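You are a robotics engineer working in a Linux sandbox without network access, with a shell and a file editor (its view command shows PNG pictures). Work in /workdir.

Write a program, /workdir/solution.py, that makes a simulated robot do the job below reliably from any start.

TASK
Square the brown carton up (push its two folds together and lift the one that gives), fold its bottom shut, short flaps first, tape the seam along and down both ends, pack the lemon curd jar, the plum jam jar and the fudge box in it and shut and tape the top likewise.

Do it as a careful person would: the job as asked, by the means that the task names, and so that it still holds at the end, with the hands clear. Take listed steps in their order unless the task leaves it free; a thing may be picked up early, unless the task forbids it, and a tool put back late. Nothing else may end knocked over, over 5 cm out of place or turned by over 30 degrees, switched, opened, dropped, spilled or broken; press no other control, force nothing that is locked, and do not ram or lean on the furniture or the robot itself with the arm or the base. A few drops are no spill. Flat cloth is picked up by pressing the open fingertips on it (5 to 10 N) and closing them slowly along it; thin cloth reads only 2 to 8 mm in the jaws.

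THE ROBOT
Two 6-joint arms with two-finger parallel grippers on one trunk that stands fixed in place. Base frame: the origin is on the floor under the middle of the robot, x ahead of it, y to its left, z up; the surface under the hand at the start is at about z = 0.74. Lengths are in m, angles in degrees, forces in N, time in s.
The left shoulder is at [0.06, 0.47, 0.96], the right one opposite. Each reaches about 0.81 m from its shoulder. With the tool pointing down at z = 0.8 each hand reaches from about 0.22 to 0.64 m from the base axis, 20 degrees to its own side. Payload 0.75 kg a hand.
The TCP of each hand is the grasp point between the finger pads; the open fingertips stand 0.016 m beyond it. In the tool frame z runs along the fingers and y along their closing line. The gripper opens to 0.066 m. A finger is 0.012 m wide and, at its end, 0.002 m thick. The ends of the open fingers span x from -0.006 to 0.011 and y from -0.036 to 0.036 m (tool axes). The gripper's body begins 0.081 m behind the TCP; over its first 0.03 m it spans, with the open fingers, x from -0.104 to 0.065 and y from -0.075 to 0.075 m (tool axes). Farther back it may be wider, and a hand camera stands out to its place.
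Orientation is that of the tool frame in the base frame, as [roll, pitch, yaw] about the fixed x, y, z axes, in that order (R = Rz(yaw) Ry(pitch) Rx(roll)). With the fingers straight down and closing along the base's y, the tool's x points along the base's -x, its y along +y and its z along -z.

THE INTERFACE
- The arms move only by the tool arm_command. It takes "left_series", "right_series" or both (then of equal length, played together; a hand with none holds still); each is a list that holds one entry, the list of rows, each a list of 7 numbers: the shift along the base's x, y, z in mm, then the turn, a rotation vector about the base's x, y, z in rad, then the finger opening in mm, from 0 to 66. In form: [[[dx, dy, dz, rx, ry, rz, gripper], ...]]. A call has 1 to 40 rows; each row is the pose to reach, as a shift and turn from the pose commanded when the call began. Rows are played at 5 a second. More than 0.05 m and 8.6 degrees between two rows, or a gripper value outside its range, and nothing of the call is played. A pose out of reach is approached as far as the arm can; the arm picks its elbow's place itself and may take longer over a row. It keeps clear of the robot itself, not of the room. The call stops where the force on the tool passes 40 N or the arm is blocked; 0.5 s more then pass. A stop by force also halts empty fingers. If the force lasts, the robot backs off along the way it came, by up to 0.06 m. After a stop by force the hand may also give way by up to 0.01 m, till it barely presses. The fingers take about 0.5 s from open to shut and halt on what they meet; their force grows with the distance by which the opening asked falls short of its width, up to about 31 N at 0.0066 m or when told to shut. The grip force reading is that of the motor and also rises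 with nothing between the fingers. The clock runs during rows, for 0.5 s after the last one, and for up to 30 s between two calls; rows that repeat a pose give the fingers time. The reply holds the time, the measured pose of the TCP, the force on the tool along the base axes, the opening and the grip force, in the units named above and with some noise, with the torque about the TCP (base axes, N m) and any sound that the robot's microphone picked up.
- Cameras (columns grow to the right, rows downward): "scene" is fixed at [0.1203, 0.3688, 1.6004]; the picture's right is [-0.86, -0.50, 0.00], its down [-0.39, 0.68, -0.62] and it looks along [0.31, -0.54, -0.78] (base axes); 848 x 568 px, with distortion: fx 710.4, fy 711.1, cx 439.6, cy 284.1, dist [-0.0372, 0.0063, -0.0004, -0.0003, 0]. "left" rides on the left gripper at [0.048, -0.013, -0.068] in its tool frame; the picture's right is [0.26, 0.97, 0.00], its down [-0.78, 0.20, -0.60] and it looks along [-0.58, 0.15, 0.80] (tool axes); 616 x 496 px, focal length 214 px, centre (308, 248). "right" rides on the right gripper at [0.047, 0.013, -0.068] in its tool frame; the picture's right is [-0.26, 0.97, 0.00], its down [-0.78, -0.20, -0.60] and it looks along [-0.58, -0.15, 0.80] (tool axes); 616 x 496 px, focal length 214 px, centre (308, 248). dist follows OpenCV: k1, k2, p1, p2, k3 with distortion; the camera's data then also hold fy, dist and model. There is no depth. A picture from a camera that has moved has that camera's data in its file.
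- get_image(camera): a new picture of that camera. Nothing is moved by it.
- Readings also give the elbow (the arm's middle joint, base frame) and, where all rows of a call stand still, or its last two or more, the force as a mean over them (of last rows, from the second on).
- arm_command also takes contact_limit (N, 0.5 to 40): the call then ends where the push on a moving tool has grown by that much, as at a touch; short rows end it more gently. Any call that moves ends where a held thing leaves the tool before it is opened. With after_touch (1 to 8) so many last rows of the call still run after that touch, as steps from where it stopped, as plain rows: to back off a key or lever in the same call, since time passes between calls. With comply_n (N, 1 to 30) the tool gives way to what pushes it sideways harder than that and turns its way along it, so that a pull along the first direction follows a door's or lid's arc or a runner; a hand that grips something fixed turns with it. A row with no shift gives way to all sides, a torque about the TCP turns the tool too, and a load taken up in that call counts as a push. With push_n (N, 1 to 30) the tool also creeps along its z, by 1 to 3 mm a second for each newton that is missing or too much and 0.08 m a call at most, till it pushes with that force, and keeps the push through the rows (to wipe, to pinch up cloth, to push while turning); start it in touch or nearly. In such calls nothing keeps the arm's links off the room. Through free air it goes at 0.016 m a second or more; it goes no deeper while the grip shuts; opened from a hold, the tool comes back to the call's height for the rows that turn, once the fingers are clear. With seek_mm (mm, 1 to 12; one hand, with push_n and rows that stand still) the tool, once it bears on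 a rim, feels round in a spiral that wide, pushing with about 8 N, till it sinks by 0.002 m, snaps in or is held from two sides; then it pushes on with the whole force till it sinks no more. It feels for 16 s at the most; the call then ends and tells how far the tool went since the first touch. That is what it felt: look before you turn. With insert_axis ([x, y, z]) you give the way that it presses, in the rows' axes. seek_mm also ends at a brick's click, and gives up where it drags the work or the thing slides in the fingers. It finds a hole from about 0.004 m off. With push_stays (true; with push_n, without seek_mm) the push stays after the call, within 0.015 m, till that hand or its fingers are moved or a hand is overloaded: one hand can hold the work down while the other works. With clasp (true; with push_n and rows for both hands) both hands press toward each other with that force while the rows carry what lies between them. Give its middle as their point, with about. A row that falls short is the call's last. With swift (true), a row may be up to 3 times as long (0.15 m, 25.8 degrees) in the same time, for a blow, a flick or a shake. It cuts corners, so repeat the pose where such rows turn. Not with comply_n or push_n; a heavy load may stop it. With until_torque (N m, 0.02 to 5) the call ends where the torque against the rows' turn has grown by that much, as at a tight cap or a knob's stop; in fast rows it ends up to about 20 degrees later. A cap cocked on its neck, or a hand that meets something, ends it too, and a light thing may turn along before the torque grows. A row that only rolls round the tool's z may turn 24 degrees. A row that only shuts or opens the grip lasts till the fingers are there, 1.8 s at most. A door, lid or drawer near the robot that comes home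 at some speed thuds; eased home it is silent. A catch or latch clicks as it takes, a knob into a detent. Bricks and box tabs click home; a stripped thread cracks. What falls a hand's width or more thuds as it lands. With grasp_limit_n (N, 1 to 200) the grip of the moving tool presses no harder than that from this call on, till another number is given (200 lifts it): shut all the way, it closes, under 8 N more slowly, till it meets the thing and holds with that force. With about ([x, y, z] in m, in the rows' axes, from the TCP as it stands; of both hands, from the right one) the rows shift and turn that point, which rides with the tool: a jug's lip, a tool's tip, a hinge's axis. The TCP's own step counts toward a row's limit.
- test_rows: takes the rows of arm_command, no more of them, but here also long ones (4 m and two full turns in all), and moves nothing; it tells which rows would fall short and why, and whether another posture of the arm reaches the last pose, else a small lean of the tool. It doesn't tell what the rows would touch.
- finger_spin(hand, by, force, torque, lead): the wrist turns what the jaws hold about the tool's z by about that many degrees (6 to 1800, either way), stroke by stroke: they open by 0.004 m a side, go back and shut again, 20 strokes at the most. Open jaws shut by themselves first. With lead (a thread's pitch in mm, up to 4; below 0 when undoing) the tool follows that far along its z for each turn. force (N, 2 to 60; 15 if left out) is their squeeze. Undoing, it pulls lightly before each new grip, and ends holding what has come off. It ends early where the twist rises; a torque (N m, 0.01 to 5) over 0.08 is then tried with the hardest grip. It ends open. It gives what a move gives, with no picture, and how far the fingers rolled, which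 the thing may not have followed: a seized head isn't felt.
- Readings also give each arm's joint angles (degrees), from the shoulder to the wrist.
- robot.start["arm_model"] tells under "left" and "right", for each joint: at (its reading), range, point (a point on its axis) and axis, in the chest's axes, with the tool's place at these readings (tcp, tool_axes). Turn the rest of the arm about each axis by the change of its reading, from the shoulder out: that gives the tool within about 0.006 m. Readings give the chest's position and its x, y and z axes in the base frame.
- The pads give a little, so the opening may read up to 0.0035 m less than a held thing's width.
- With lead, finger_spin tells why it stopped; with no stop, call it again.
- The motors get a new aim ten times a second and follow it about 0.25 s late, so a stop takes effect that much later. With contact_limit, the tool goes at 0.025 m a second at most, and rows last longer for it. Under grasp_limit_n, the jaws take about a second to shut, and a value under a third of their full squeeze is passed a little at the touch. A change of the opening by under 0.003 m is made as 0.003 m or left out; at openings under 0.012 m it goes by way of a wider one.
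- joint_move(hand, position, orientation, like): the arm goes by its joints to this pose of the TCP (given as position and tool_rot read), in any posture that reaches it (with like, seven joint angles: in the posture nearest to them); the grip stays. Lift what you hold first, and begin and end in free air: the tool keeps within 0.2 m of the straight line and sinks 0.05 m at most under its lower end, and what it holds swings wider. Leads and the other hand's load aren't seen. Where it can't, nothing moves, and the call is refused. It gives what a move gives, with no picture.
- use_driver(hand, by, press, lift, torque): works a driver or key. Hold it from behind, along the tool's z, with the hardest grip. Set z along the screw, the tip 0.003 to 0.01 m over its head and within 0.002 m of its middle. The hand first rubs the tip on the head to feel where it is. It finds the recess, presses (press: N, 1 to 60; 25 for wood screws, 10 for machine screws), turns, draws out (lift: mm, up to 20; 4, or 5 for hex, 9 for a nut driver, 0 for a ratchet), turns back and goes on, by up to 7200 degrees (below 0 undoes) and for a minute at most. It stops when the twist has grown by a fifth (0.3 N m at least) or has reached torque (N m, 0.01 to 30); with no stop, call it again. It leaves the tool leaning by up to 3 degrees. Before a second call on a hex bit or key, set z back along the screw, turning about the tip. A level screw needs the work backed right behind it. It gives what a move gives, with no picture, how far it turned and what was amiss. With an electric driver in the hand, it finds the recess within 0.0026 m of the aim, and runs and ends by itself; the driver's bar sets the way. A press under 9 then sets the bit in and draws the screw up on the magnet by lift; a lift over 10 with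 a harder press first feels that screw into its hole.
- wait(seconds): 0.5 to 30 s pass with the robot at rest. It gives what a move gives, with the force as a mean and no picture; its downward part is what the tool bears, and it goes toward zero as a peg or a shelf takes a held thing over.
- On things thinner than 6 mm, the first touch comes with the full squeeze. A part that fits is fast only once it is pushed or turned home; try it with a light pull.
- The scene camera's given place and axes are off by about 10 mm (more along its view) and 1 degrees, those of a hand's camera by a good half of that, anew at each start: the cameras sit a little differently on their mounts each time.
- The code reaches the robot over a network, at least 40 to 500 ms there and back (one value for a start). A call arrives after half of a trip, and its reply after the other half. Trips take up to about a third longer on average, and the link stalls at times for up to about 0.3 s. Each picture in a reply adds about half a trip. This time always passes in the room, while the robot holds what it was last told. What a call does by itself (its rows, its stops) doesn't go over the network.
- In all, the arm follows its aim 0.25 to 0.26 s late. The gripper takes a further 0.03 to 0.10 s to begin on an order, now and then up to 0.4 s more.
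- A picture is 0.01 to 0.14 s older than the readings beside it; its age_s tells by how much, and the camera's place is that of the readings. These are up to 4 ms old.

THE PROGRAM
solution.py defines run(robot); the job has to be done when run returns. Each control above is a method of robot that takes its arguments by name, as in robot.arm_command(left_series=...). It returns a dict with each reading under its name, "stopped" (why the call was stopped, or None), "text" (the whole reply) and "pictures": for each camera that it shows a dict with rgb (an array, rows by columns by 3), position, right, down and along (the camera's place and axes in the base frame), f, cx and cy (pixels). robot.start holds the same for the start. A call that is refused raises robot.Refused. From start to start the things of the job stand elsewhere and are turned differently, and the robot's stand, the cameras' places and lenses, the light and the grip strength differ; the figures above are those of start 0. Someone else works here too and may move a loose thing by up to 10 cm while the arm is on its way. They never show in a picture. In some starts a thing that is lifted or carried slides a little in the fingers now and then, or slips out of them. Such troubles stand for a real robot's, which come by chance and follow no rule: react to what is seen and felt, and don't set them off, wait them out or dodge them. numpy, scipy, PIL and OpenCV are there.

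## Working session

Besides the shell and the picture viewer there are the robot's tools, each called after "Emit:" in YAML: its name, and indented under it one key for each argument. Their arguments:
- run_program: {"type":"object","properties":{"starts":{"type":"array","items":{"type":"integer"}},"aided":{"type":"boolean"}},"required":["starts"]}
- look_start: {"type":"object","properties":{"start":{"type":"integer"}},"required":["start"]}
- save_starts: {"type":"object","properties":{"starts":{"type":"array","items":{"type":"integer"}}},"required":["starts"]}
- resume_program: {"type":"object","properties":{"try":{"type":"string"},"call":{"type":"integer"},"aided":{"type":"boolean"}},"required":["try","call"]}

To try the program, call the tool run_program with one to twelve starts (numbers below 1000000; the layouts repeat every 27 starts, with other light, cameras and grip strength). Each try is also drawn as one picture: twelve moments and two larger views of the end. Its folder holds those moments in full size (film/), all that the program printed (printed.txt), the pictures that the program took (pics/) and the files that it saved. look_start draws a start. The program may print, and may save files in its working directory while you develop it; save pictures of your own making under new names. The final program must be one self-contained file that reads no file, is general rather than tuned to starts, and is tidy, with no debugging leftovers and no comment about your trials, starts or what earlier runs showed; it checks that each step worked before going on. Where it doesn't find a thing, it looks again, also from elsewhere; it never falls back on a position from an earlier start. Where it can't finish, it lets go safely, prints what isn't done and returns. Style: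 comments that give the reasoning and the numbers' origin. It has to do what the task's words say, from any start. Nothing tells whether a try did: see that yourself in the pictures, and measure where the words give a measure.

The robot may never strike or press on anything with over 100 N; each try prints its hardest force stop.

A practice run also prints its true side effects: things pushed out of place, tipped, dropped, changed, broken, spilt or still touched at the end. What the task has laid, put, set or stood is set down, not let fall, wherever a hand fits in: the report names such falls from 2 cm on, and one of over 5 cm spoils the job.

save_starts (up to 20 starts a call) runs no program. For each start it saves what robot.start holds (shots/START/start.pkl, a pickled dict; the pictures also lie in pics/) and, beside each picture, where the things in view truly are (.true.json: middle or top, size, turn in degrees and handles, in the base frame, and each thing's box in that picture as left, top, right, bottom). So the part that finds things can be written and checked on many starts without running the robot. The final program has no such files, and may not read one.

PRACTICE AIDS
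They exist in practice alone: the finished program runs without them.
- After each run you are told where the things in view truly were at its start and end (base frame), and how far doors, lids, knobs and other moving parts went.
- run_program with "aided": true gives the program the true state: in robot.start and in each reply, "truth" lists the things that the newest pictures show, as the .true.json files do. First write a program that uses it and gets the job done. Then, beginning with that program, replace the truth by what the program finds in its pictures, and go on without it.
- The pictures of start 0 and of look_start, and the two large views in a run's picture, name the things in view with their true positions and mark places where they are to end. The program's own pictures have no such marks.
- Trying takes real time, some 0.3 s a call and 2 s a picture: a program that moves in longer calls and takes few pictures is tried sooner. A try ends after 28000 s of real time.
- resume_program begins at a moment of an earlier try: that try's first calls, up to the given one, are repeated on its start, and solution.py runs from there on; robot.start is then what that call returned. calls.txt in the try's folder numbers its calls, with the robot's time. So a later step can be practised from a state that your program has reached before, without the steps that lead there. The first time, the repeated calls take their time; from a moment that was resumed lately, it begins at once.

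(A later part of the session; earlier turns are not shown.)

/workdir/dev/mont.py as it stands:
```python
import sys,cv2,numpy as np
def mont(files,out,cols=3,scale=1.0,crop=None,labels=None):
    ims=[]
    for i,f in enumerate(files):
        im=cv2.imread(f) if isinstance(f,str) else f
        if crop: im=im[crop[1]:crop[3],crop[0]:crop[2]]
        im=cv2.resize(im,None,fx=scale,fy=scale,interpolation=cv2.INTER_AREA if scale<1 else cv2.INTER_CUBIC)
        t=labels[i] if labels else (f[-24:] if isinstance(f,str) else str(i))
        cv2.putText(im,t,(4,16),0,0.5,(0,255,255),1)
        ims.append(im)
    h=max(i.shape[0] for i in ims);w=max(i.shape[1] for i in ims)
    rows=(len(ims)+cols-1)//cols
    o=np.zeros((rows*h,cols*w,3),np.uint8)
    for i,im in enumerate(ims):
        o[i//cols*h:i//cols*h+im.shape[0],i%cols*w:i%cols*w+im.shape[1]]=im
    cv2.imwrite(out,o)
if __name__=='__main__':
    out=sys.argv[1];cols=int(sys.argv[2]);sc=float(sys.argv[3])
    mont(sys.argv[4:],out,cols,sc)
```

View /workdir/v/leaf.png

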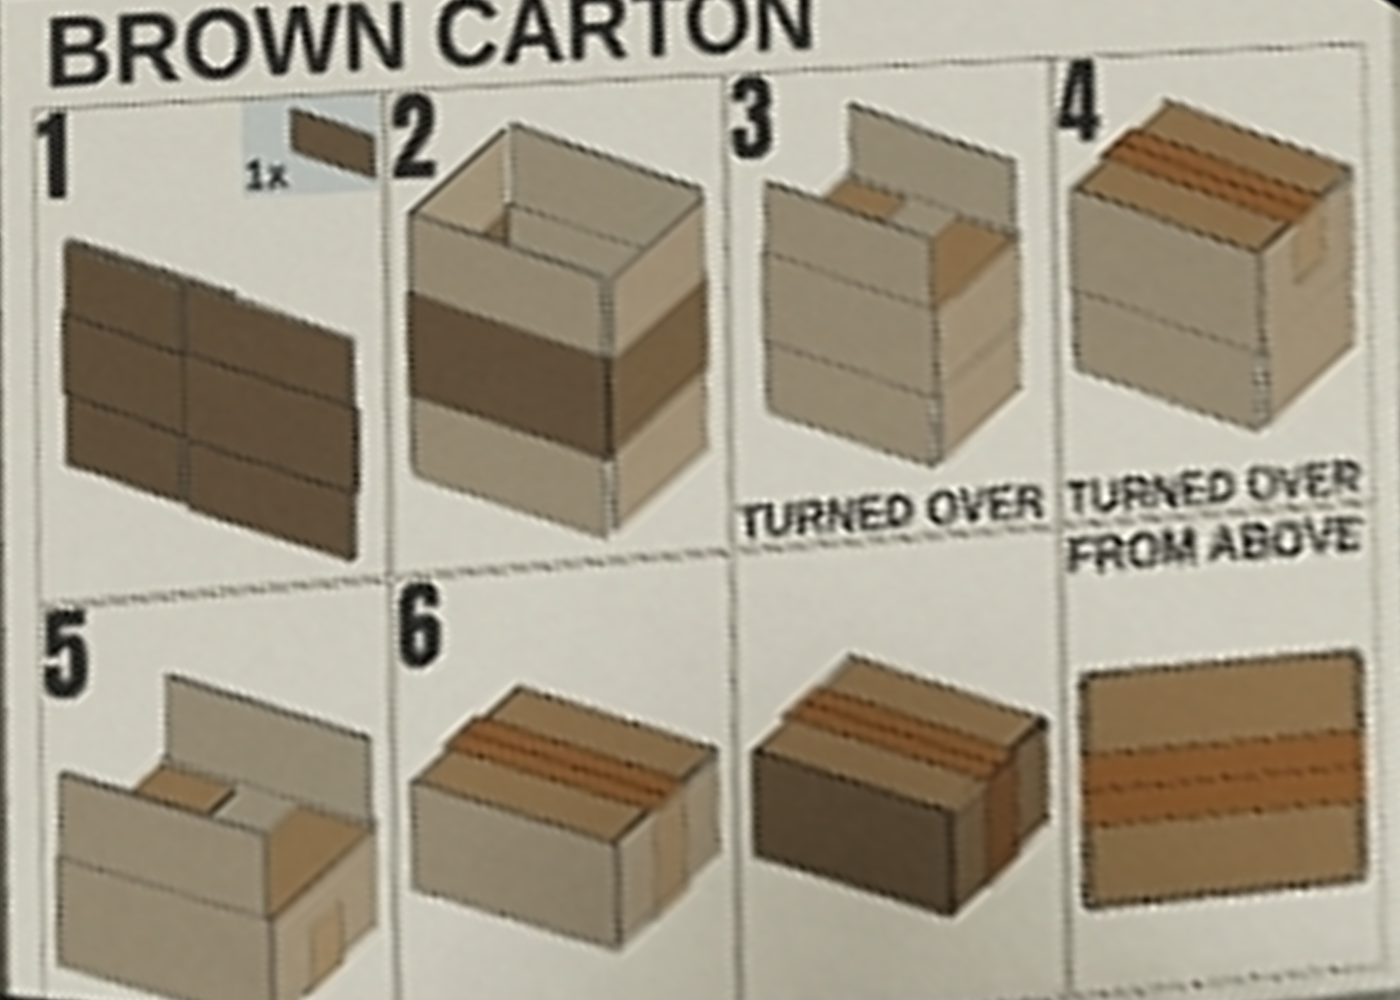

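View /workdir/v/b.png

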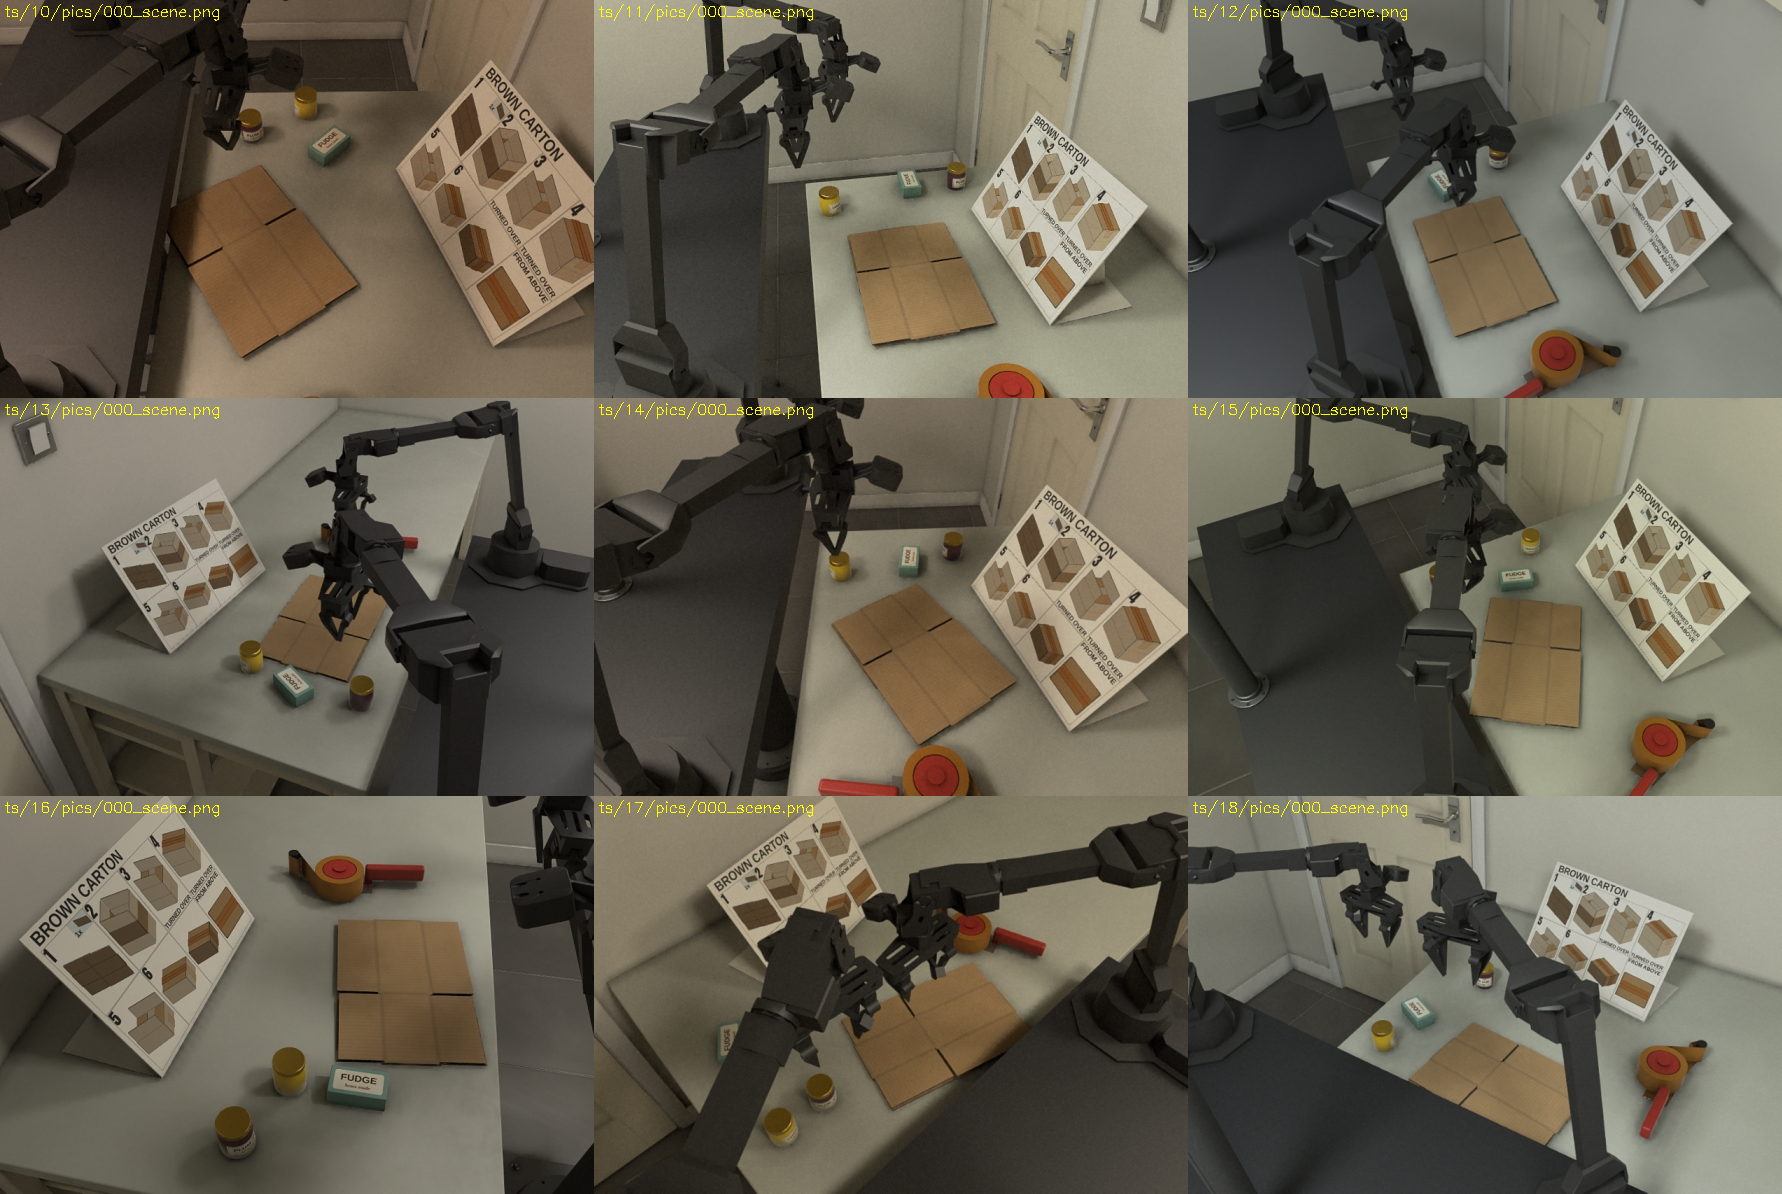

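```bash
cd /workdir; cat > dev/lib0.py <<'E'
import numpy as np, cv2, time, json, pickle
from scipy.spatial.transform import Rotation as Rot, Slerp
np.set_printoptions(precision=4, suppress=True, linewidth=160)
def unit(v):
    v=np.asarray(v,float); return v/np.linalg.norm(v)
def frame(z,y):
    z=unit(z); y=np.asarray(y,float); y=unit(y-z*(y@z)); return np.column_stack([np.cross(y,z),y,z])
def rot(axis,deg): return Rot.from_rotvec(unit(axis)*np.radians(deg)).as_matrix()
DOWN=frame([0,0,-1],[0,1,0])
class Bot:
    def __init__(s,robot):
        s.r=robot; s.last=robot.start; s.n=0
        s.grip={h:min(66,robot.start[h+'_gripper_width']*1000) for h in('left','right')}
        s.cmd={h:s.pose(h) for h in('left','right')}
    def pose(s,h):
        return np.array(s.last[h+'_position'],float),Rot.from_euler('xyz',s.last[h+'_tool_rot'],degrees=True).as_matrix()
    def take(s,r):
        if 'left_position' in r: s.last=r
        s.n+=1
        return r
    def show(s,tag=''):
        r=s.last
        for h in('left','right'):
            print(f"[{s.n}] {tag} t={r['time']} {h[0]} p={r[h+'_position']} rot={r[h+'_tool_rot']} F={r[h+'_wrist_force']} w={r[h+'_gripper_width']} ff={r[h+'_finger_force']} q={r[h+'_joint angles']} err={(s.pose(h)[0]-s.cmd[h][0])*1000}")
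        if r.get('stopped'): print('   STOPPED',r['stopped'])
    def truth(s,r=None,sub=''):
        for t in (r or s.last).get('truth',[]):
            if sub in t['name']: print('    ',{k:v for k,v in t.items() if k not in('box','moves','shut_open')})
    def pic(s,cam):
        r=s.take(s.r.get_image(camera=cam)); return r
    def go(s,left=None,right=None,v=0.2,w=35,hold=0,**kw):
        """left/right: list of (p,R,grip) way points"""
        ways={h:x for h,x in(('left',left),('right',right)) if x is not None}
        ways={h:(x if isinstance(x,list) else [x]) for h,x in ways.items()}
        n=max(len(x) for x in ways.values())
        cur={h:(s.cmd[h][0],s.cmd[h][1],s.grip[h]) for h in ways}
        rows={h:[] for h in ways}
        for i in range(n):
            nxt={}
            k=1
            for h in ways:
                t=ways[h][min(i,len(ways[h])-1)]
                t=tuple(t)+(None,)*(3-len(t))
                t=tuple(cur[h][j] if t[j] is None else t[j] for j in range(3))
                nxt[h]=(np.array(t[0],float),t[1],t[2])
                d=np.linalg.norm(nxt[h][0]-cur[h][0]); a=np.degrees(Rot.from_matrix(nxt[h][1]@cur[h][1].T).magnitude())
                k=max(k,int(np.ceil(max(d/(v*0.2),a/(w*0.2))-1e-6)))
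            for h in ways:
                rv=Rot.from_matrix(nxt[h][1]@cur[h][1].T).as_rotvec()
                for j in range(1,k+1):
                    f=j/k
                    rows[h].append((cur[h][0]+f*(nxt[h][0]-cur[h][0]),Rot.from_rotvec(rv*f).as_matrix()@cur[h][1],nxt[h][2]))
            cur=nxt
        for h in ways: rows[h]+= [rows[h][-1]]*hold
        N=len(next(iter(rows.values())))
        for a in range(0,N,40):
            args={}
            for h in ways:
                p0,R0=s.cmd[h]
                args[h+'_series']=[[[*map(float,(p-p0)*1000),*map(float,Rot.from_matrix(R@R0.T).as_rotvec()),float(g)] for p,R,g in rows[h][a:a+40]]]
            r=s.take(s.r.arm_command(**args,**kw))
            for h in ways:
                p,R,g=rows[h][a:a+40][-1]
                s.cmd[h]=(p,R); s.grip[h]=g
            if r['stopped']:
                print('STOP:',r['stopped'])
                for h in ways: s.cmd[h]=s.pose(h)
                break
        return r
E
cat > dev/e1.py <<'E'
def run(robot):
    import os
    print(os.getcwd(), [m for m in dir(robot) if not m.startswith('_')])
    b=Bot(robot); b.show('start'); b.truth()
    c=np.array([0.464,-0.499,0.769]); yaw=31
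    Rz=rot([0,0,1],yaw)
    def look(campos,target,up):
        # tool pose so that the right camera looks at the target
        al=unit(np.array(target)-campos); ri=unit(np.cross(al,up)); dn=np.cross(al,ri)
        C=np.column_stack([ri,dn,al])
        T=np.column_stack([[-0.26,0.97,0],[-0.78,-0.2,-0.6],[-0.58,-0.15,0.8]])
        u,_,vt=np.linalg.svd(C@T.T); R=u@vt
        return campos-R@np.array([0.047,0.013,-0.068]),R
    r=b.go(right=([0.35,-0.5,0.95],DOWN)); b.show('a'); print(r['text']); print(list(r.keys()), list(r['pictures'].keys()) if 'pictures' in r else None)
    r=b.pic('right'); print(r['text'], list(r.keys())); b.truth(r)
    for tgt,off in (([0.0,0,0],[0,0,0.2]),([0.1,0,0],[0,0,0.16]),([0.12,0,0],[0,0.02,0.13]),([-0.06,0,0],[0,0,0.14])):
        t=c+Rz@np.array(tgt)
        p,R=look(t+Rz@np.array(off),t,Rz@np.array([-1,0,0]))
        b.go(right=(p,R)); b.show('v'); r=b.pic('right'); b.truth(r,'gun')
    for dp,yw in (([0.02,0.0,0.06],0),([0.11,0.1,0.03],-90),([0.11,-0.1,0.03],90),([0.0,-0.14,0.03],90)):
        b.go(right=(b.cmd['right'][0]*[1,1,0]+[0,0,0.9],None))
        R=rot([0,0,1],yaw+yw)@DOWN
        p=c+Rz@np.array(dp)
        b.go(right=[(p*[1,1,0]+[0,0,0.9],R),(p,R)]); b.show('w'); r=b.pic('right'); b.truth(r,'gun')
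    r=b.pic('scene'); b.truth(r)
E
cat dev/lib0.py dev/e1.py > solution.py
```

```text
(no output)
```

Emit:
run_program:
  starts: [1]
  aided: true

```text
start 1: the program ran to its end; ended at 32 s after 23 calls; force stops 1, the hardest at 40 N; side effects: none; picture: runs/003_start1/film.png
truly, at the start (base frame, m): brown carton middle [0.43, -0.069, 0.742], turned -94.0 degrees; lemon curd jar middle [0.292, 0.128, 0.772], turned 56.0 degrees; brown carton inside top [0.388, -0.065, 0.818], turned -94.0 degrees; plum jam jar middle [0.575, 0.067, 0.772], turned -2.0 degrees; fudge box middle [0.52, 0.192, 0.757], turned 19.0 degrees; brown carton back bottom flap middle [0.333, -0.212, 0.751], turned to 0.0 degrees (shut 90.0, open 0.0); brown carton front bottom flap middle [0.344, -0.062, 0.742], turned to 0.0 degrees (shut 90.0, open 0.0); brown carton back wall middle [0.419, -0.218, 0.751], turned to 178.0 degrees (shut 90.0, open 0.0); brown carton left bottom flap middle [0.35, -0.032, 0.748], turned to 0.0 degrees (shut 90.0, open 0.0); brown carton left wall middle [0.432, -0.039, 0.748], turned to 2.0 degrees (shut 90.0, open 0.0); brown carton back top flap middle [0.505, -0.225, 0.751], turned to 0.0 degrees (shut 90.0, open 0.0); brown carton front top flap middle [0.516, -0.075, 0.742], turned to 0.0 degrees (shut 90.0, open 0.0); brown carton left top flap middle [0.515, -0.045, 0.748], turned to 0.0 degrees (shut 90.0, open 0.0); red tape gun middle [0.464, -0.499, 0.769], turned 31.0 degrees
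truly, at the end (base frame, m): brown carton middle [0.43, -0.069, 0.742], turned -94.0 degrees; lemon curd jar middle [0.292, 0.128, 0.772], turned 56.0 degrees; brown carton inside top [0.388, -0.065, 0.818], turned -94.0 degrees; plum jam jar middle [0.575, 0.067, 0.772], turned -2.0 degrees; fudge box middle [0.52, 0.192, 0.757], turned 19.0 degrees; red tape gun middle [0.464, -0.499, 0.769], turned 31.0 degrees; brown carton left bottom flap middle [0.35, -0.032, 0.748], turned to 0.0 degrees (shut 90.0, open 0.0); brown carton right top flap middle [0.499, -0.254, 0.744], turned to -0.0 degrees (shut 90.0, open 0.0); brown carton left wall middle [0.432, -0.039, 0.748], turned to 2.0 degrees (shut 90.0, open 0.0); brown carton front bottom flap middle [0.344, -0.062, 0.742], turned to 0.0 degrees (shut 90.0, open 0.0); brown carton right wall middle [0.416, -0.248, 0.744], turned to 2.0 degrees (shut 90.0, open 0.0); brown carton back top flap middle [0.505, -0.225, 0.751], turned to 0.0 degrees (shut 90.0, open 0.0); brown carton back wall middle [0.419, -0.218, 0.751], turned to 178.0 degrees (shut 90.0, open 0.0); brown carton left top flap middle [0.515, -0.045, 0.748], turned to 0.0 degrees (shut 90.0, open 0.0); brown carton front top flap middle [0.516, -0.075, 0.742], turned to 0.0 degrees (shut 90.0, open 0.0); brown carton back bottom flap middle [0.333, -0.212, 0.751], turned to 0.0 degrees (shut 90.0, open 0.0)
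truly, parts that move: brown carton back bottom flap turns from 90 (shut) to 0 (open) degrees: 0 at the start, 0 to 0 on the way, 0 at the end; brown carton front bottom flap turns from 90 (shut) to 0 (open) degrees: 0 at the start, 0 to 0 on the way, 0 at the end; brown carton back wall turns from 90 (shut) to 0 (open) degrees: 178 at the start, 178 to 178 on the way, 178 at the end; brown carton left bottom flap turns from 90 (shut) to 0 (open) degrees: 0 at the start, 0 to 0 on the way, 0 at the end; brown carton left wall turns from 90 (shut) to 0 (open) degrees: 2 at the start, 2 to 2 on the way, 2 at the end; brown carton back top flap turns from 90 (shut) to 0 (open) degrees: 0 at the start, 0 to 0 on the way, 0 at the end; brown carton front top flap turns from 90 (shut) to 0 (open) degrees: 0 at the start, 0 to 0 on the way, 0 at the end; brown carton left top flap turns from 90 (shut) to 0 (open) degrees: 0 at the start, 0 to 0 on the way, 0 at the end
0.743]}
     {'name': 'lemon curd jar', 'centre': [0.292, 0.128, 0.772], 'size': [0.053, 0.053, 0.064], 'yaw': 56.0, 'tilt': 0, 'foot_top_z': [0.74, 0.804]}
     {'name': 'brown carton inside', 'top': [0.388, -0.065, 0.818], 'size': [0.198, 0.138], 'yaw': -94.0}
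     {'name': 'plum jam jar', 'centre': [0.575, 0.067, 0.772], 'size': [0.053, 0.053, 0.064], 'yaw': -2.0, 'tilt': 0, 'foot_top_z': [0.74, 0.804]}
     {'name': 'fudge box', 'centre': [0.52, 0.192, 0.757], 'size': [0.09, 0.05, 0.035], 'yaw': 19.0, 'tilt': 0, 'foot_top_z': [0.74, 0.775]}
     {'name': 'red tape gun', 'centre': [0.464, -0.499, 0.769], 'size': [0.307, 0.125, 0.058], 'yaw': 31.0, 'tilt': 0, 'foot_top_z': [0.74, 0.798], 'handles': [[0.393, -0.562, 0.769]]}
     {'name': 'brown carton left bottom flap', 'centre': [0.35, -0.032, 0.748], 'handles': [[0.319, -0.054, 0.749]], 'axis': [-0.08, -1.0, 0.03], 'pivot': [0.388, -0.035, 0.748], 'now': 0.0}
     {'name': 'brown carton right top flap', 'centre': [0.499, -0.254, 0.744], 'handles': [[0.528, -0.257, 0.744]], 'axis': [-0.08, -1.0, 0.03], 'pivot': [0.46, -0.252, 0.744], 'now': -0.0}
     {'name': 'brown carton left wall', 'centre': [0.432, -0.039, 0.748], 'axis': [-1.0, 0.08, 0.0], 'pivot': [0.427, -0.113, 0.749], 'now': 2.0}
     {'name': 'brown carton front bottom flap', 'centre': [0.344, -0.062, 0.742], 'handles': [[0.317, -0.026, 0.742]], 'axis': [0.08, 1.0, 0.0], 'pivot': [0.382, -0.065, 0.742], 'now': 0.0}
     {'name': 'brown carton right wall', 'centre': [0.416, -0.248, 0.744], 'axis': [-1.0, 0.08, 0.0], 'pivot': [0.422, -0.173, 0.743], 'now': 2.0}
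     {'name': 'brown carton back top flap', 'centre': [0.505, -0.225, 0.751], 'handles': [[0.534, -0.227, 0.751]], 'axis': [0.08, 1.0, 0.0], 'pivot': [0.467, -0.222, 0.751], 'now': 0.0}
     {'name': 'brown carton back wall', 'centre': [0.419, -0.218, 0.751], 'axis': [-1.0, 0.08, 0.0], 'pivot': [0.411, -0.323, 0.749], 'now': 178.0}
     {'name': 'brown carton left top flap', 'centre': [0.515, -0.045, 0.748], 'handles': [[0.544, -0.047, 0.748]], 'axis': [0.08, 1.0, -0.03], 'pivot': [0.477, -0.042, 0.748], 'now': 0.0}
     {'name': 'brown carton front top flap', 'centre': [0.516, -0.075, 0.742], 'handles': [[0.546, -0.078, 0.742]], 'axis': [-0.08, -1.0, 0.0], 'pivot': [0.478, -0.072, 0.742], 'now': 0.0}
     {'name': 'brown carton back bottom flap', 'centre': [0.333, -0.212, 0.751], 'handles': [[0.3, -0.243, 0.751]], 'axis': [-0.08, -1.0, 0.0], 'pivot': [0.371, -0.214, 0.751], 'now': 0.0}
```

```bash
cd /workdir; ls runs/003_start1 runs/003_start1/*/ | head -80; grep -v "{'name" runs/003_start1/printed.txt | cut -c1-330; cat runs/003_start1/calls.txt | head -8 | cut -c1-300; python3 dev/mont.py v/a.png 3 1 runs/003_start1/pics/*right.png
```

```text
runs/003_start1:
calls.txt
film
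film.png
pics
printed.txt
solution.py

runs/003_start1/film/:
00_0s.png
01_6s.png
02_6s.png
03_12s.png
04_17s.png
05_17s.png
06_23s.png
07_23s.png
08_29s.png
09_32s.png
10_32s.png
11_32s.png

runs/003_start1/pics/:
000_left.json
000_left.png
000_right.json
000_right.png
000_scene.json
000_scene.png
002_right.json
002_right.png
005_right.json
005_right.png
007_right.json
007_right.png
009_right.json
009_right.png
012_right.json
012_right.png
015_right.json
015_right.png
019_right.json
019_right.png
023_right.json
023_right.png
027_right.json
027_right.png
028_scene.json
028_scene.png
/workdir/runs/003_start1 ['Refused', 'start']
[0] start t=0.0 l p=[0.3262, 0.1346, 1.0435] rot=[179.3, -0.6, 179.9] F=[0.2, -0.1, 0.4] w=0.066 ff=0.0 q=[51.5, 14.2, 0.0, 74.4, 0.1, 92.3, 51.3] err=[0. 0. 0.]
[0] start t=0.0 r p=[0.3211, -0.1449, 1.0039] rot=[-179.6, -0.6, -179.7] F=[-0.2, 1.0, 0.9] w=0.066 ff=0.0 q=[51.1, 12.2, 0.0, 84.8, 0.2, 83.6, 50.8] err=[0. 0. 0.]
[1] a t=2.7 l p=[0.3261, 0.1346, 1.0435] rot=[179.4, -0.7, 179.9] F=[0.7, -0.4, 0.5] w=0.066 ff=0.1 q=[51.5, 14.2, 0.0, 74.5, 0.1, 92.3, 51.3] err=[-0.1  0.   0. ]
[1] a t=2.7 r p=[0.3481, -0.5008, 0.9575] rot=[179.4, 0.1, 179.9] F=[-0.4, -0.2, 3.0] w=0.066 ff=0.1 q=[-6.5, -9.3, 0.0, 120.5, 0.6, 68.8, -6.6] err=[-1.9 -0.8  7.5]
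time: 2.7
left_position: [0.3261, 0.1346, 1.0435]
left_tool_rot: [179.4, -0.7, 179.9]
left_wrist_force: [0.7, -0.4, 0.5]
left_moment: [-0.02, -0.09, -0.01]
left_gripper_width: 0.066
left_finger_force: 0.1
left_joint angles: [51.5, 14.2, 0.0, 74.5, 0.1, 92.3, 51.3]
left_elbow: [0.1422, 0.3671, 1.2361]
right_position: [0.3481, -0.5008, 0.9575]
right_tool_rot: [179.4, 0.1, 179.9]
right_wrist_force: [-0.4, -0.2, 3.0]
right_moment: [-0.05, 0.22, 0.04]
right_gripper_width: 0.066
right_finger_force: 0.1
right_joint angles: [-6.5, -9.3, 0.0, 120.5, 0.6, 68.8, -6.6]
right_elbow: [0.07, -0.4709, 1.2662]
right joints allow a turn about the tool's z of: [180.0, -160.0]
chest position: [0.0001, 0.0002, 0.96]
chest axes: [[1.0, 0.0, 0.0], [0.0, 1.0, 0.0], [0.0, 0.0, 1.0]]
['stopped', 'text', 'time', 'left_position', 'left_tool_rot', 'left_wrist_force', 'left_moment', 'left_gripper_width', 'left_finger_force', 'left_joint angles', 'left_elbow', 'right_position', 'right_tool_rot', 'right_wrist_force', 'right_moment', 'right_gripper_width', 'right_finger_force', 'right_joint angles', 'right_elbow', 
taken ['stopped', 'text', 'taken', 'truth', 'pictures']
[3] v t=5.7 l p=[0.326, 0.1347, 1.0435] rot=[179.4, -0.7, 179.9] F=[0.4, -1.6, -0.9] w=0.066 ff=0.0 q=[51.5, 14.2, 0.0, 74.5, 0.2, 92.3, 51.3] err=[-0.2  0.1  0. ]
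[3] v t=5.7 r p=[0.4592, -0.4997, 0.887] rot=[167.5, -34.8, -130.8] F=[-8.5, -1.2, -1.1] w=0.066 ff=0.0 q=[3.0, 37.2, 0.0, 75.6, -15.0, 101.0, -40.7] err=[-3.7123  0.6551  1.6599]
[5] v t=7.6 l p=[0.3261, 0.1348, 1.0435] rot=[179.4, -0.7, 179.9] F=[0.9, -0.5, 0.0] w=0.066 ff=0.2 q=[51.5, 14.2, 0.0, 74.5, 0.2, 92.3, 51.3] err=[-0.1  0.2  0. ]
[5] v t=7.6 r p=[0.5448, -0.4487, 0.8454] rot=[167.1, -35.4, -130.3] F=[-14.0, -2.1, 0.9] w=0.066 ff=0.1 q=[7.6, 65.9, 0.0, 28.8, -14.3, 120.2, -41.3] err=[-3.829   0.1513  0.0599]
STOP: stopped in row 2 (right hand): the force on the tool passed its limit at 40 N (the readings are from after the stop); the commanded pose is now the measured one
[7] v t=9.5 l p=[0.3261, 0.1348, 1.0435] rot=[179.4, -0.7, 179.9] F=[0.6, 0.2, 1.3] w=0.066 ff=0.2 q=[51.5, 14.2, 0.0, 74.5, 0.2, 92.3, 51.3] err=[-0.1  0.2  0. ]
[7] v t=9.5 r p=[0.5612, -0.4329, 0.8571] rot=[177.3, -34.4, -135.9] F=[4.2, 0.8, 2.1] w=0.066 ff=0.1 q=[10.5, 66.6, 0.0, 24.0, -18.3, 119.3, -37.5] err=[0. 0. 0.]
   STOPPED stopped in row 2 (right hand): the force on the tool passed its limit at 40 N (the readings are from after the stop); the commanded pose is now the measured one
[9] v t=11.7 l p=[0.326, 0.1348, 1.0435] rot=[179.4, -0.7, 179.9] F=[0.6, -0.1, -0.3] w=0.066 ff=0.1 q=[51.5, 14.2, 0.0, 74.5, 0.2, 92.3, 51.3] err=[-0.2  0.2  0. ]
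[9] v t=11.7 r p=[0.4123, -0.5321, 0.8194] rot=[168.8, -35.6, -131.4] F=[8.7, 1.0, -3.7] w=0.066 ff=0.0 q=[-0.3, 35.9, 0.0, 93.2, -17.8, 84.4, -38.2] err=[ 0.8177 -0.8426 -5.9401]
[12] w t=15.7 l p=[0.326, 0.1349, 1.0435] rot=[179.4, -0.7, 179.9] F=[0.4, -0.1, -0.5] w=0.066 ff=0.1 q=[51.5, 14.2, 0.0, 74.5, 0.2, 92.3, 51.3] err=[-0.2  0.3  0. ]
[12] w t=15.7 r p=[0.4797, -0.4885, 0.834] rot=[-179.7, 0.2, -149.0] F=[1.1, 0.0, 2.9] w=0.066 ff=0.1 q=[-2.4, 23.9, 0.0, 102.1, -0.2, 53.6, -33.4] err=[-1.4433  0.1992  5.    ]
[15] w t=21.2 l p=[0.326, 0.1349, 1.0435] rot=[179.4, -0.7, 179.9] F=[0.1, -0.3, -0.4] w=0.066 ff=0.0 q=[51.5, 14.2, 0.0, 74.5, 0.2, 92.3, 51.3] err=[-0.2  0.3  0. ]
[15] w t=21.2 r p=[0.5061, -0.3572, 0.8017] rot=[-179.1, 0.3, 120.6] F=[0.9, 0.4, 2.7] w=0.066 ff=0.1 q=[14.4, 34.2, 0.0, 91.1, -0.6, 55.4, 74.2] err=[-0.6846 -0.5709  2.7   ]
[18] w t=27.4 l p=[0.326, 0.135, 1.0436] rot=[179.4, -0.7, 179.9] F=[-0.2, -0.1, -1.2] w=0.066 ff=0.0 q=[51.4, 14.2, 0.0, 74.5, 0.2, 92.3, 51.3] err=[-0.2  0.4  0.1]
[18] w t=27.4 r p=[0.5719, -0.4706, 0.8976] rot=[-179.1, 1.6, 5.5] F=[-9.5, -0.7, -0.6] w=0.066 ff=0.1 q=[-0.4, 36.3, 0.0, 67.1, 0.8, 78.2, 173.9] err=[-37.8922  57.4625  98.6   ]
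[21] w t=31.1 l p=[0.326, 0.135, 1.0436] rot=[179.4, -0.7, 179.9] F=[-0.1, -1.5, -0.3] w=0.066 ff=0.1 q=[51.4, 14.2, 0.0, 74.5, 0.2, 92.3, 51.3] err=[-0.2  0.4  0.1]
[21] w t=31.1 r p=[0.5013, -0.5622, 0.9048] rot=[-179.1, 1.1, 4.1] F=[1.5, -0.8, 2.8] w=0.066 ff=0.0 q=[-12.1, 23.6, 0.0, 87.1, 0.6, 70.5, 163.7] err=[-34.8053  56.8034 105.8   ]
1 2.7 s arm_command
2 3.0 s get_image
3 5.7 s arm_command
4 5.9 s get_image
5 7.6 s arm_command
6 7.9 s get_image
7 9.5 s arm_command
8 9.8 s get_image
```

View /workdir/runs/003_start1/film.png

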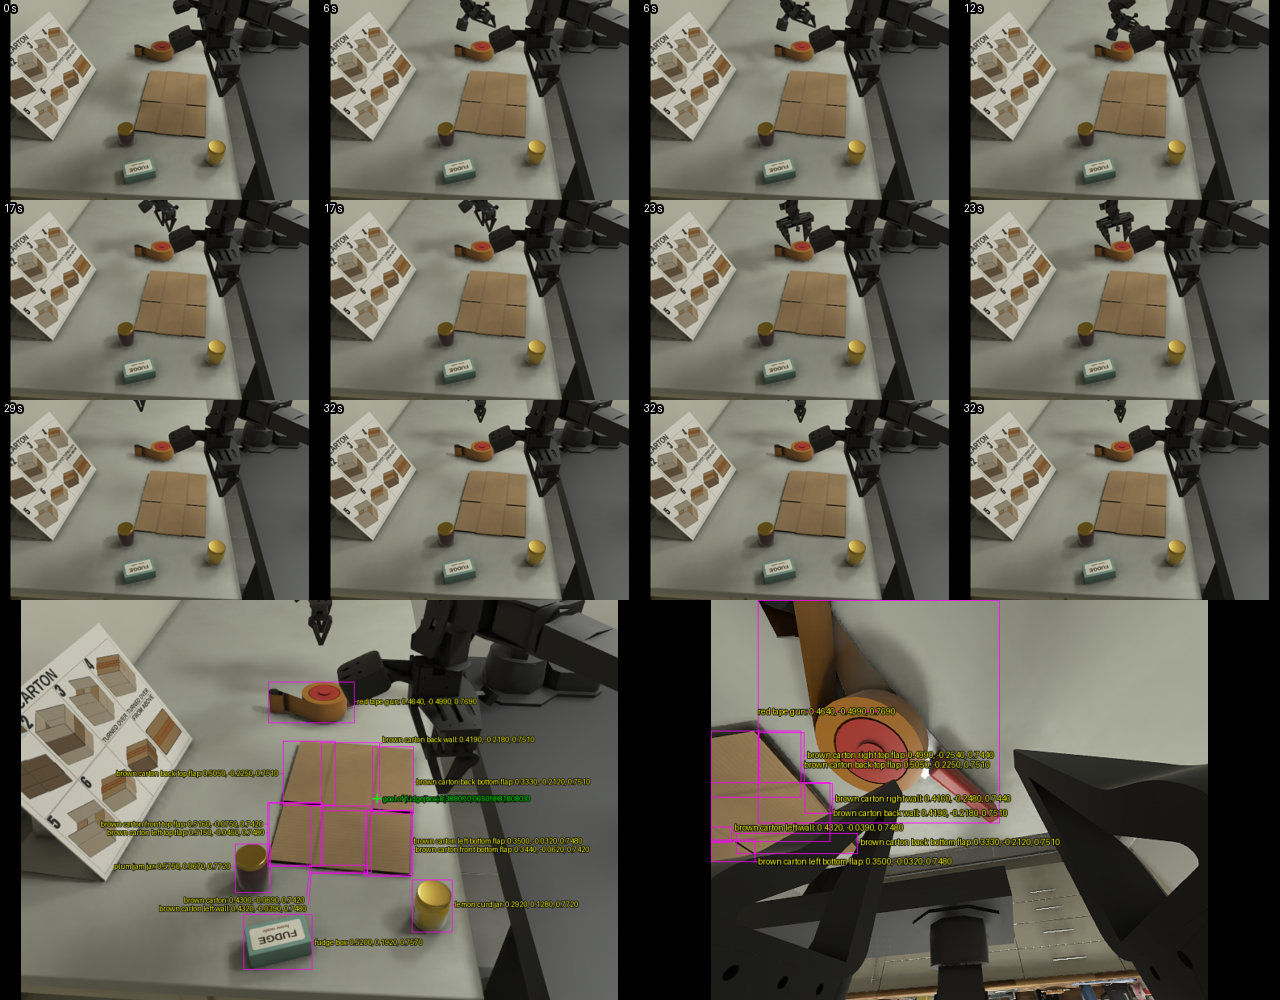

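View /workdir/v/a.png

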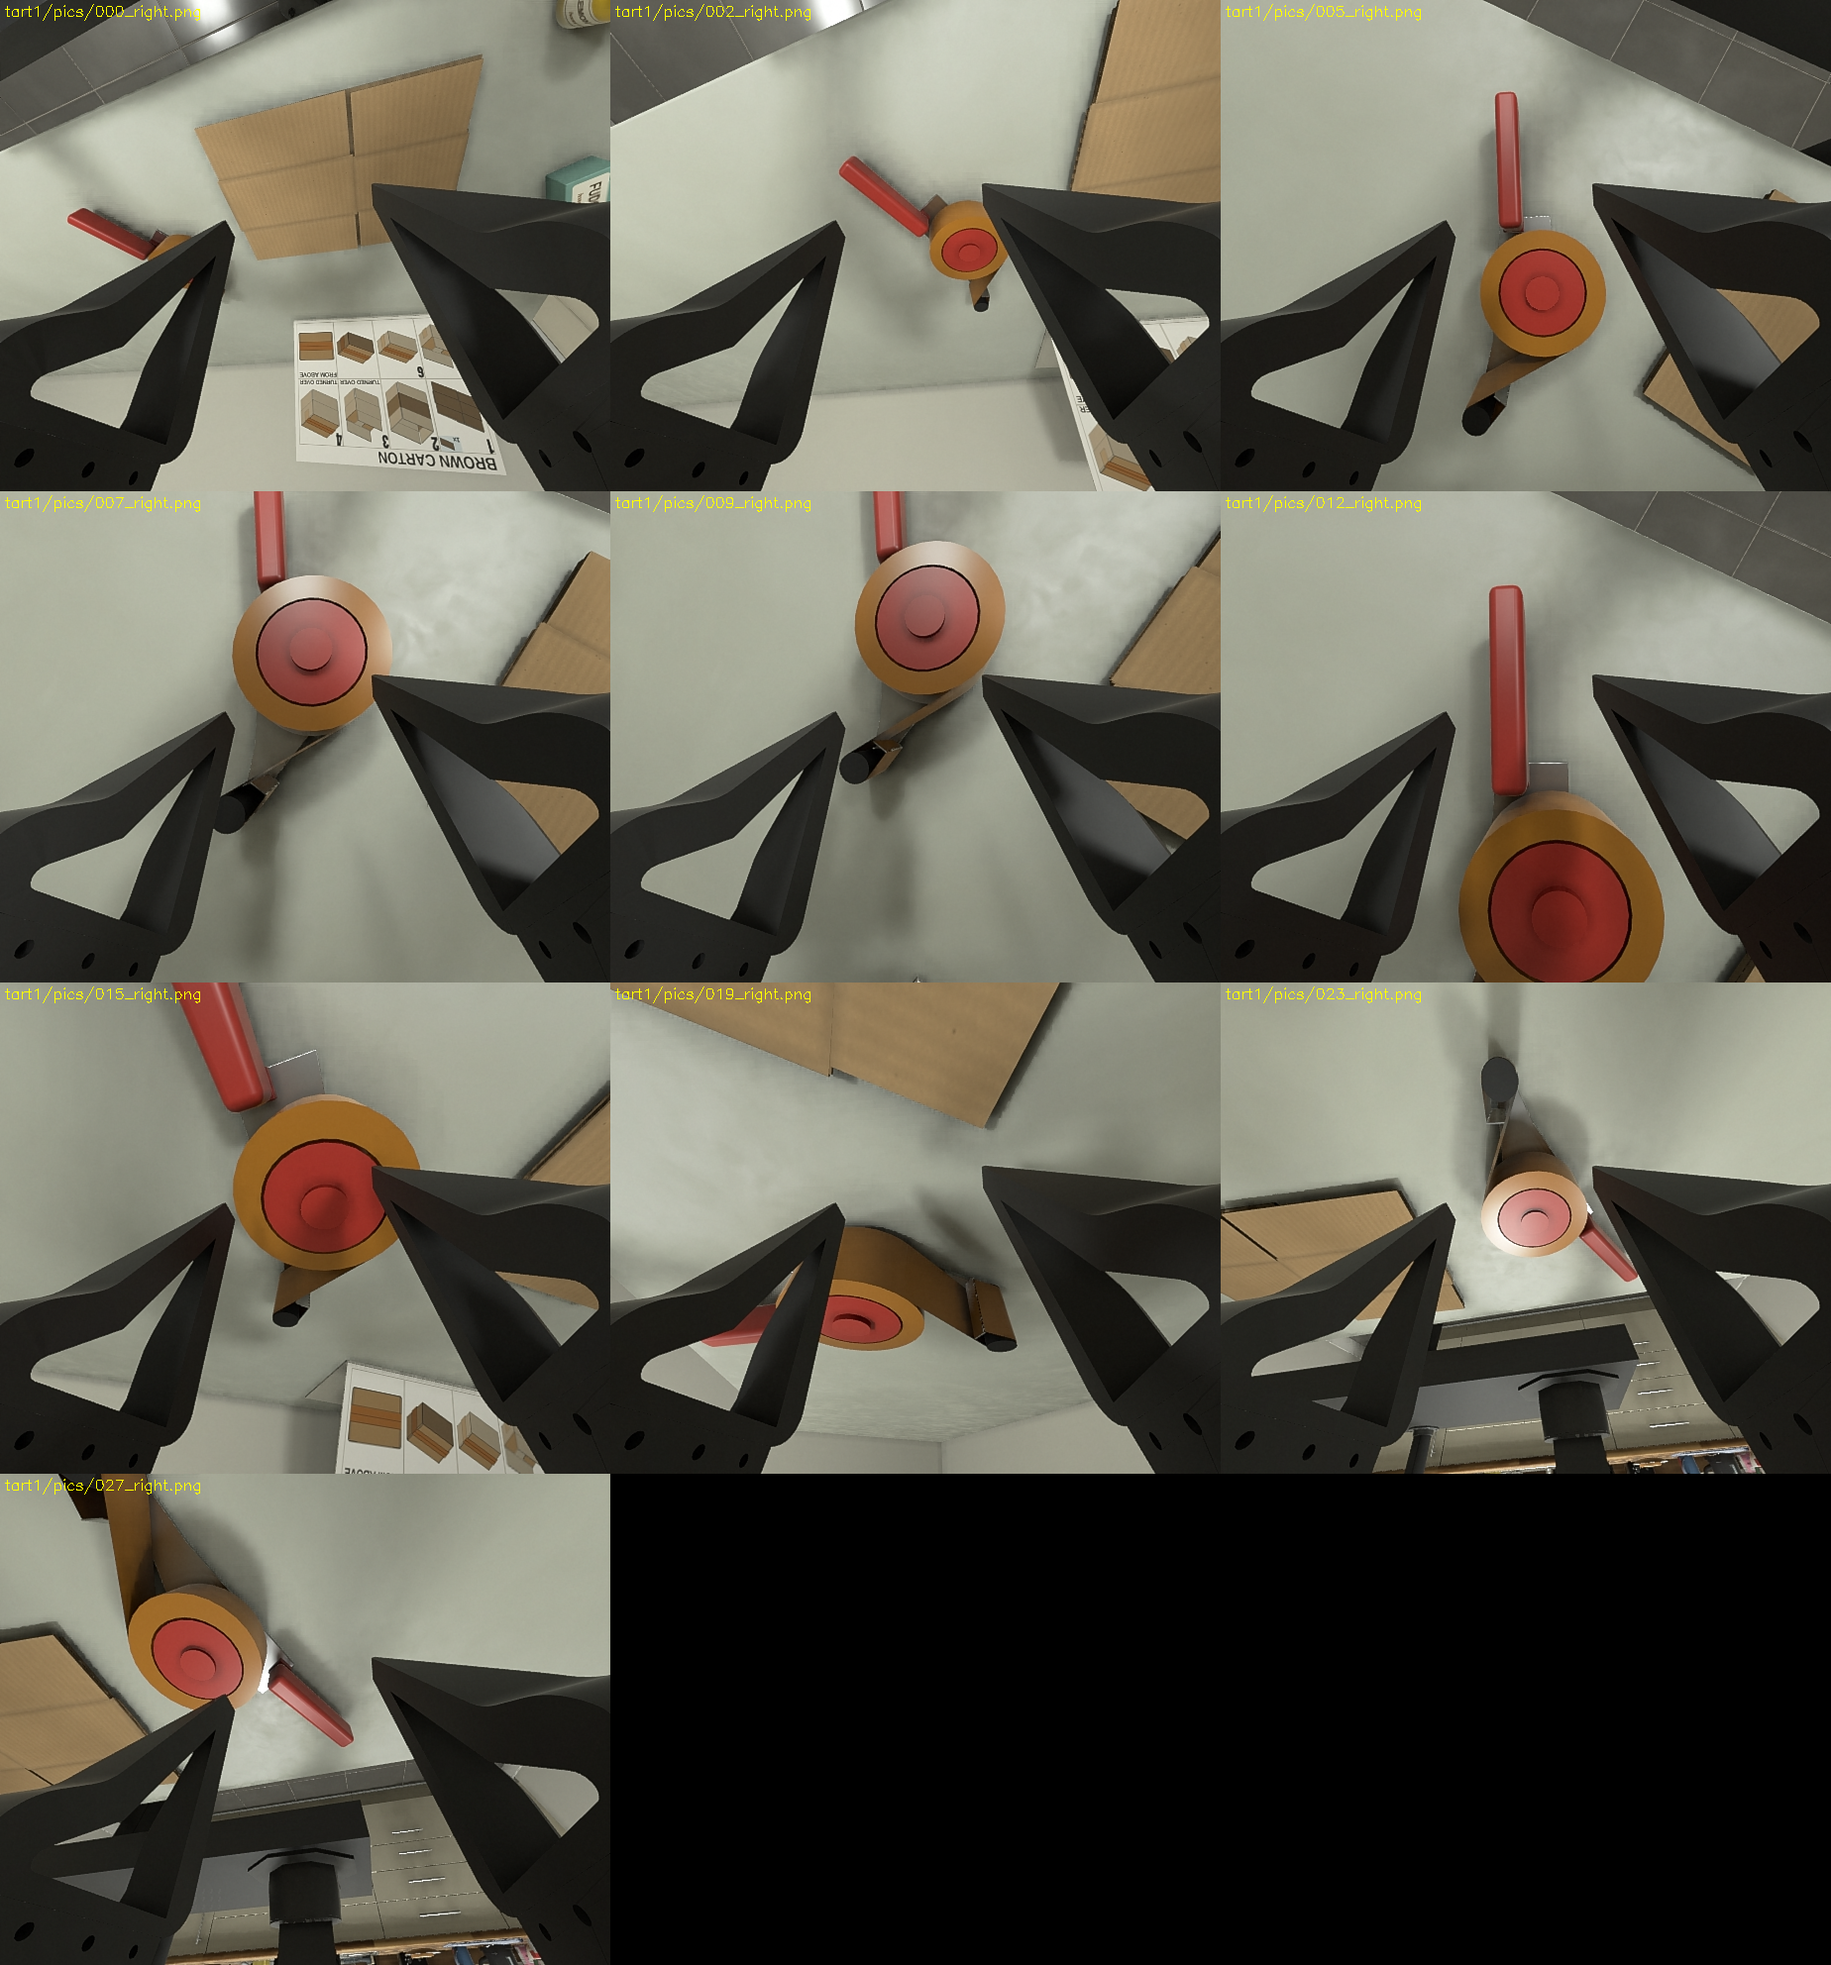

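```bash
cd /workdir; python3 - <<'E'
import cv2,sys
sys.path.insert(0,'dev')
from mont import mont
d='runs/003_start1/pics/'
ims=[]
for f,(x,y) in (('007',(255,300)),('009',(275,255)),('019',(370,320)),('023',(285,115)),('005',(275,400)),('015',(300,315))):
    im=cv2.imread(d+f+'_right.png')[y-60:y+60,x-60:x+60]
    im=(255*(im/255.)**0.6).astype('uint8')
    ims.append(im)
mont(ims,'v/a.png',3,5)
E
```

```text
(no output)
```

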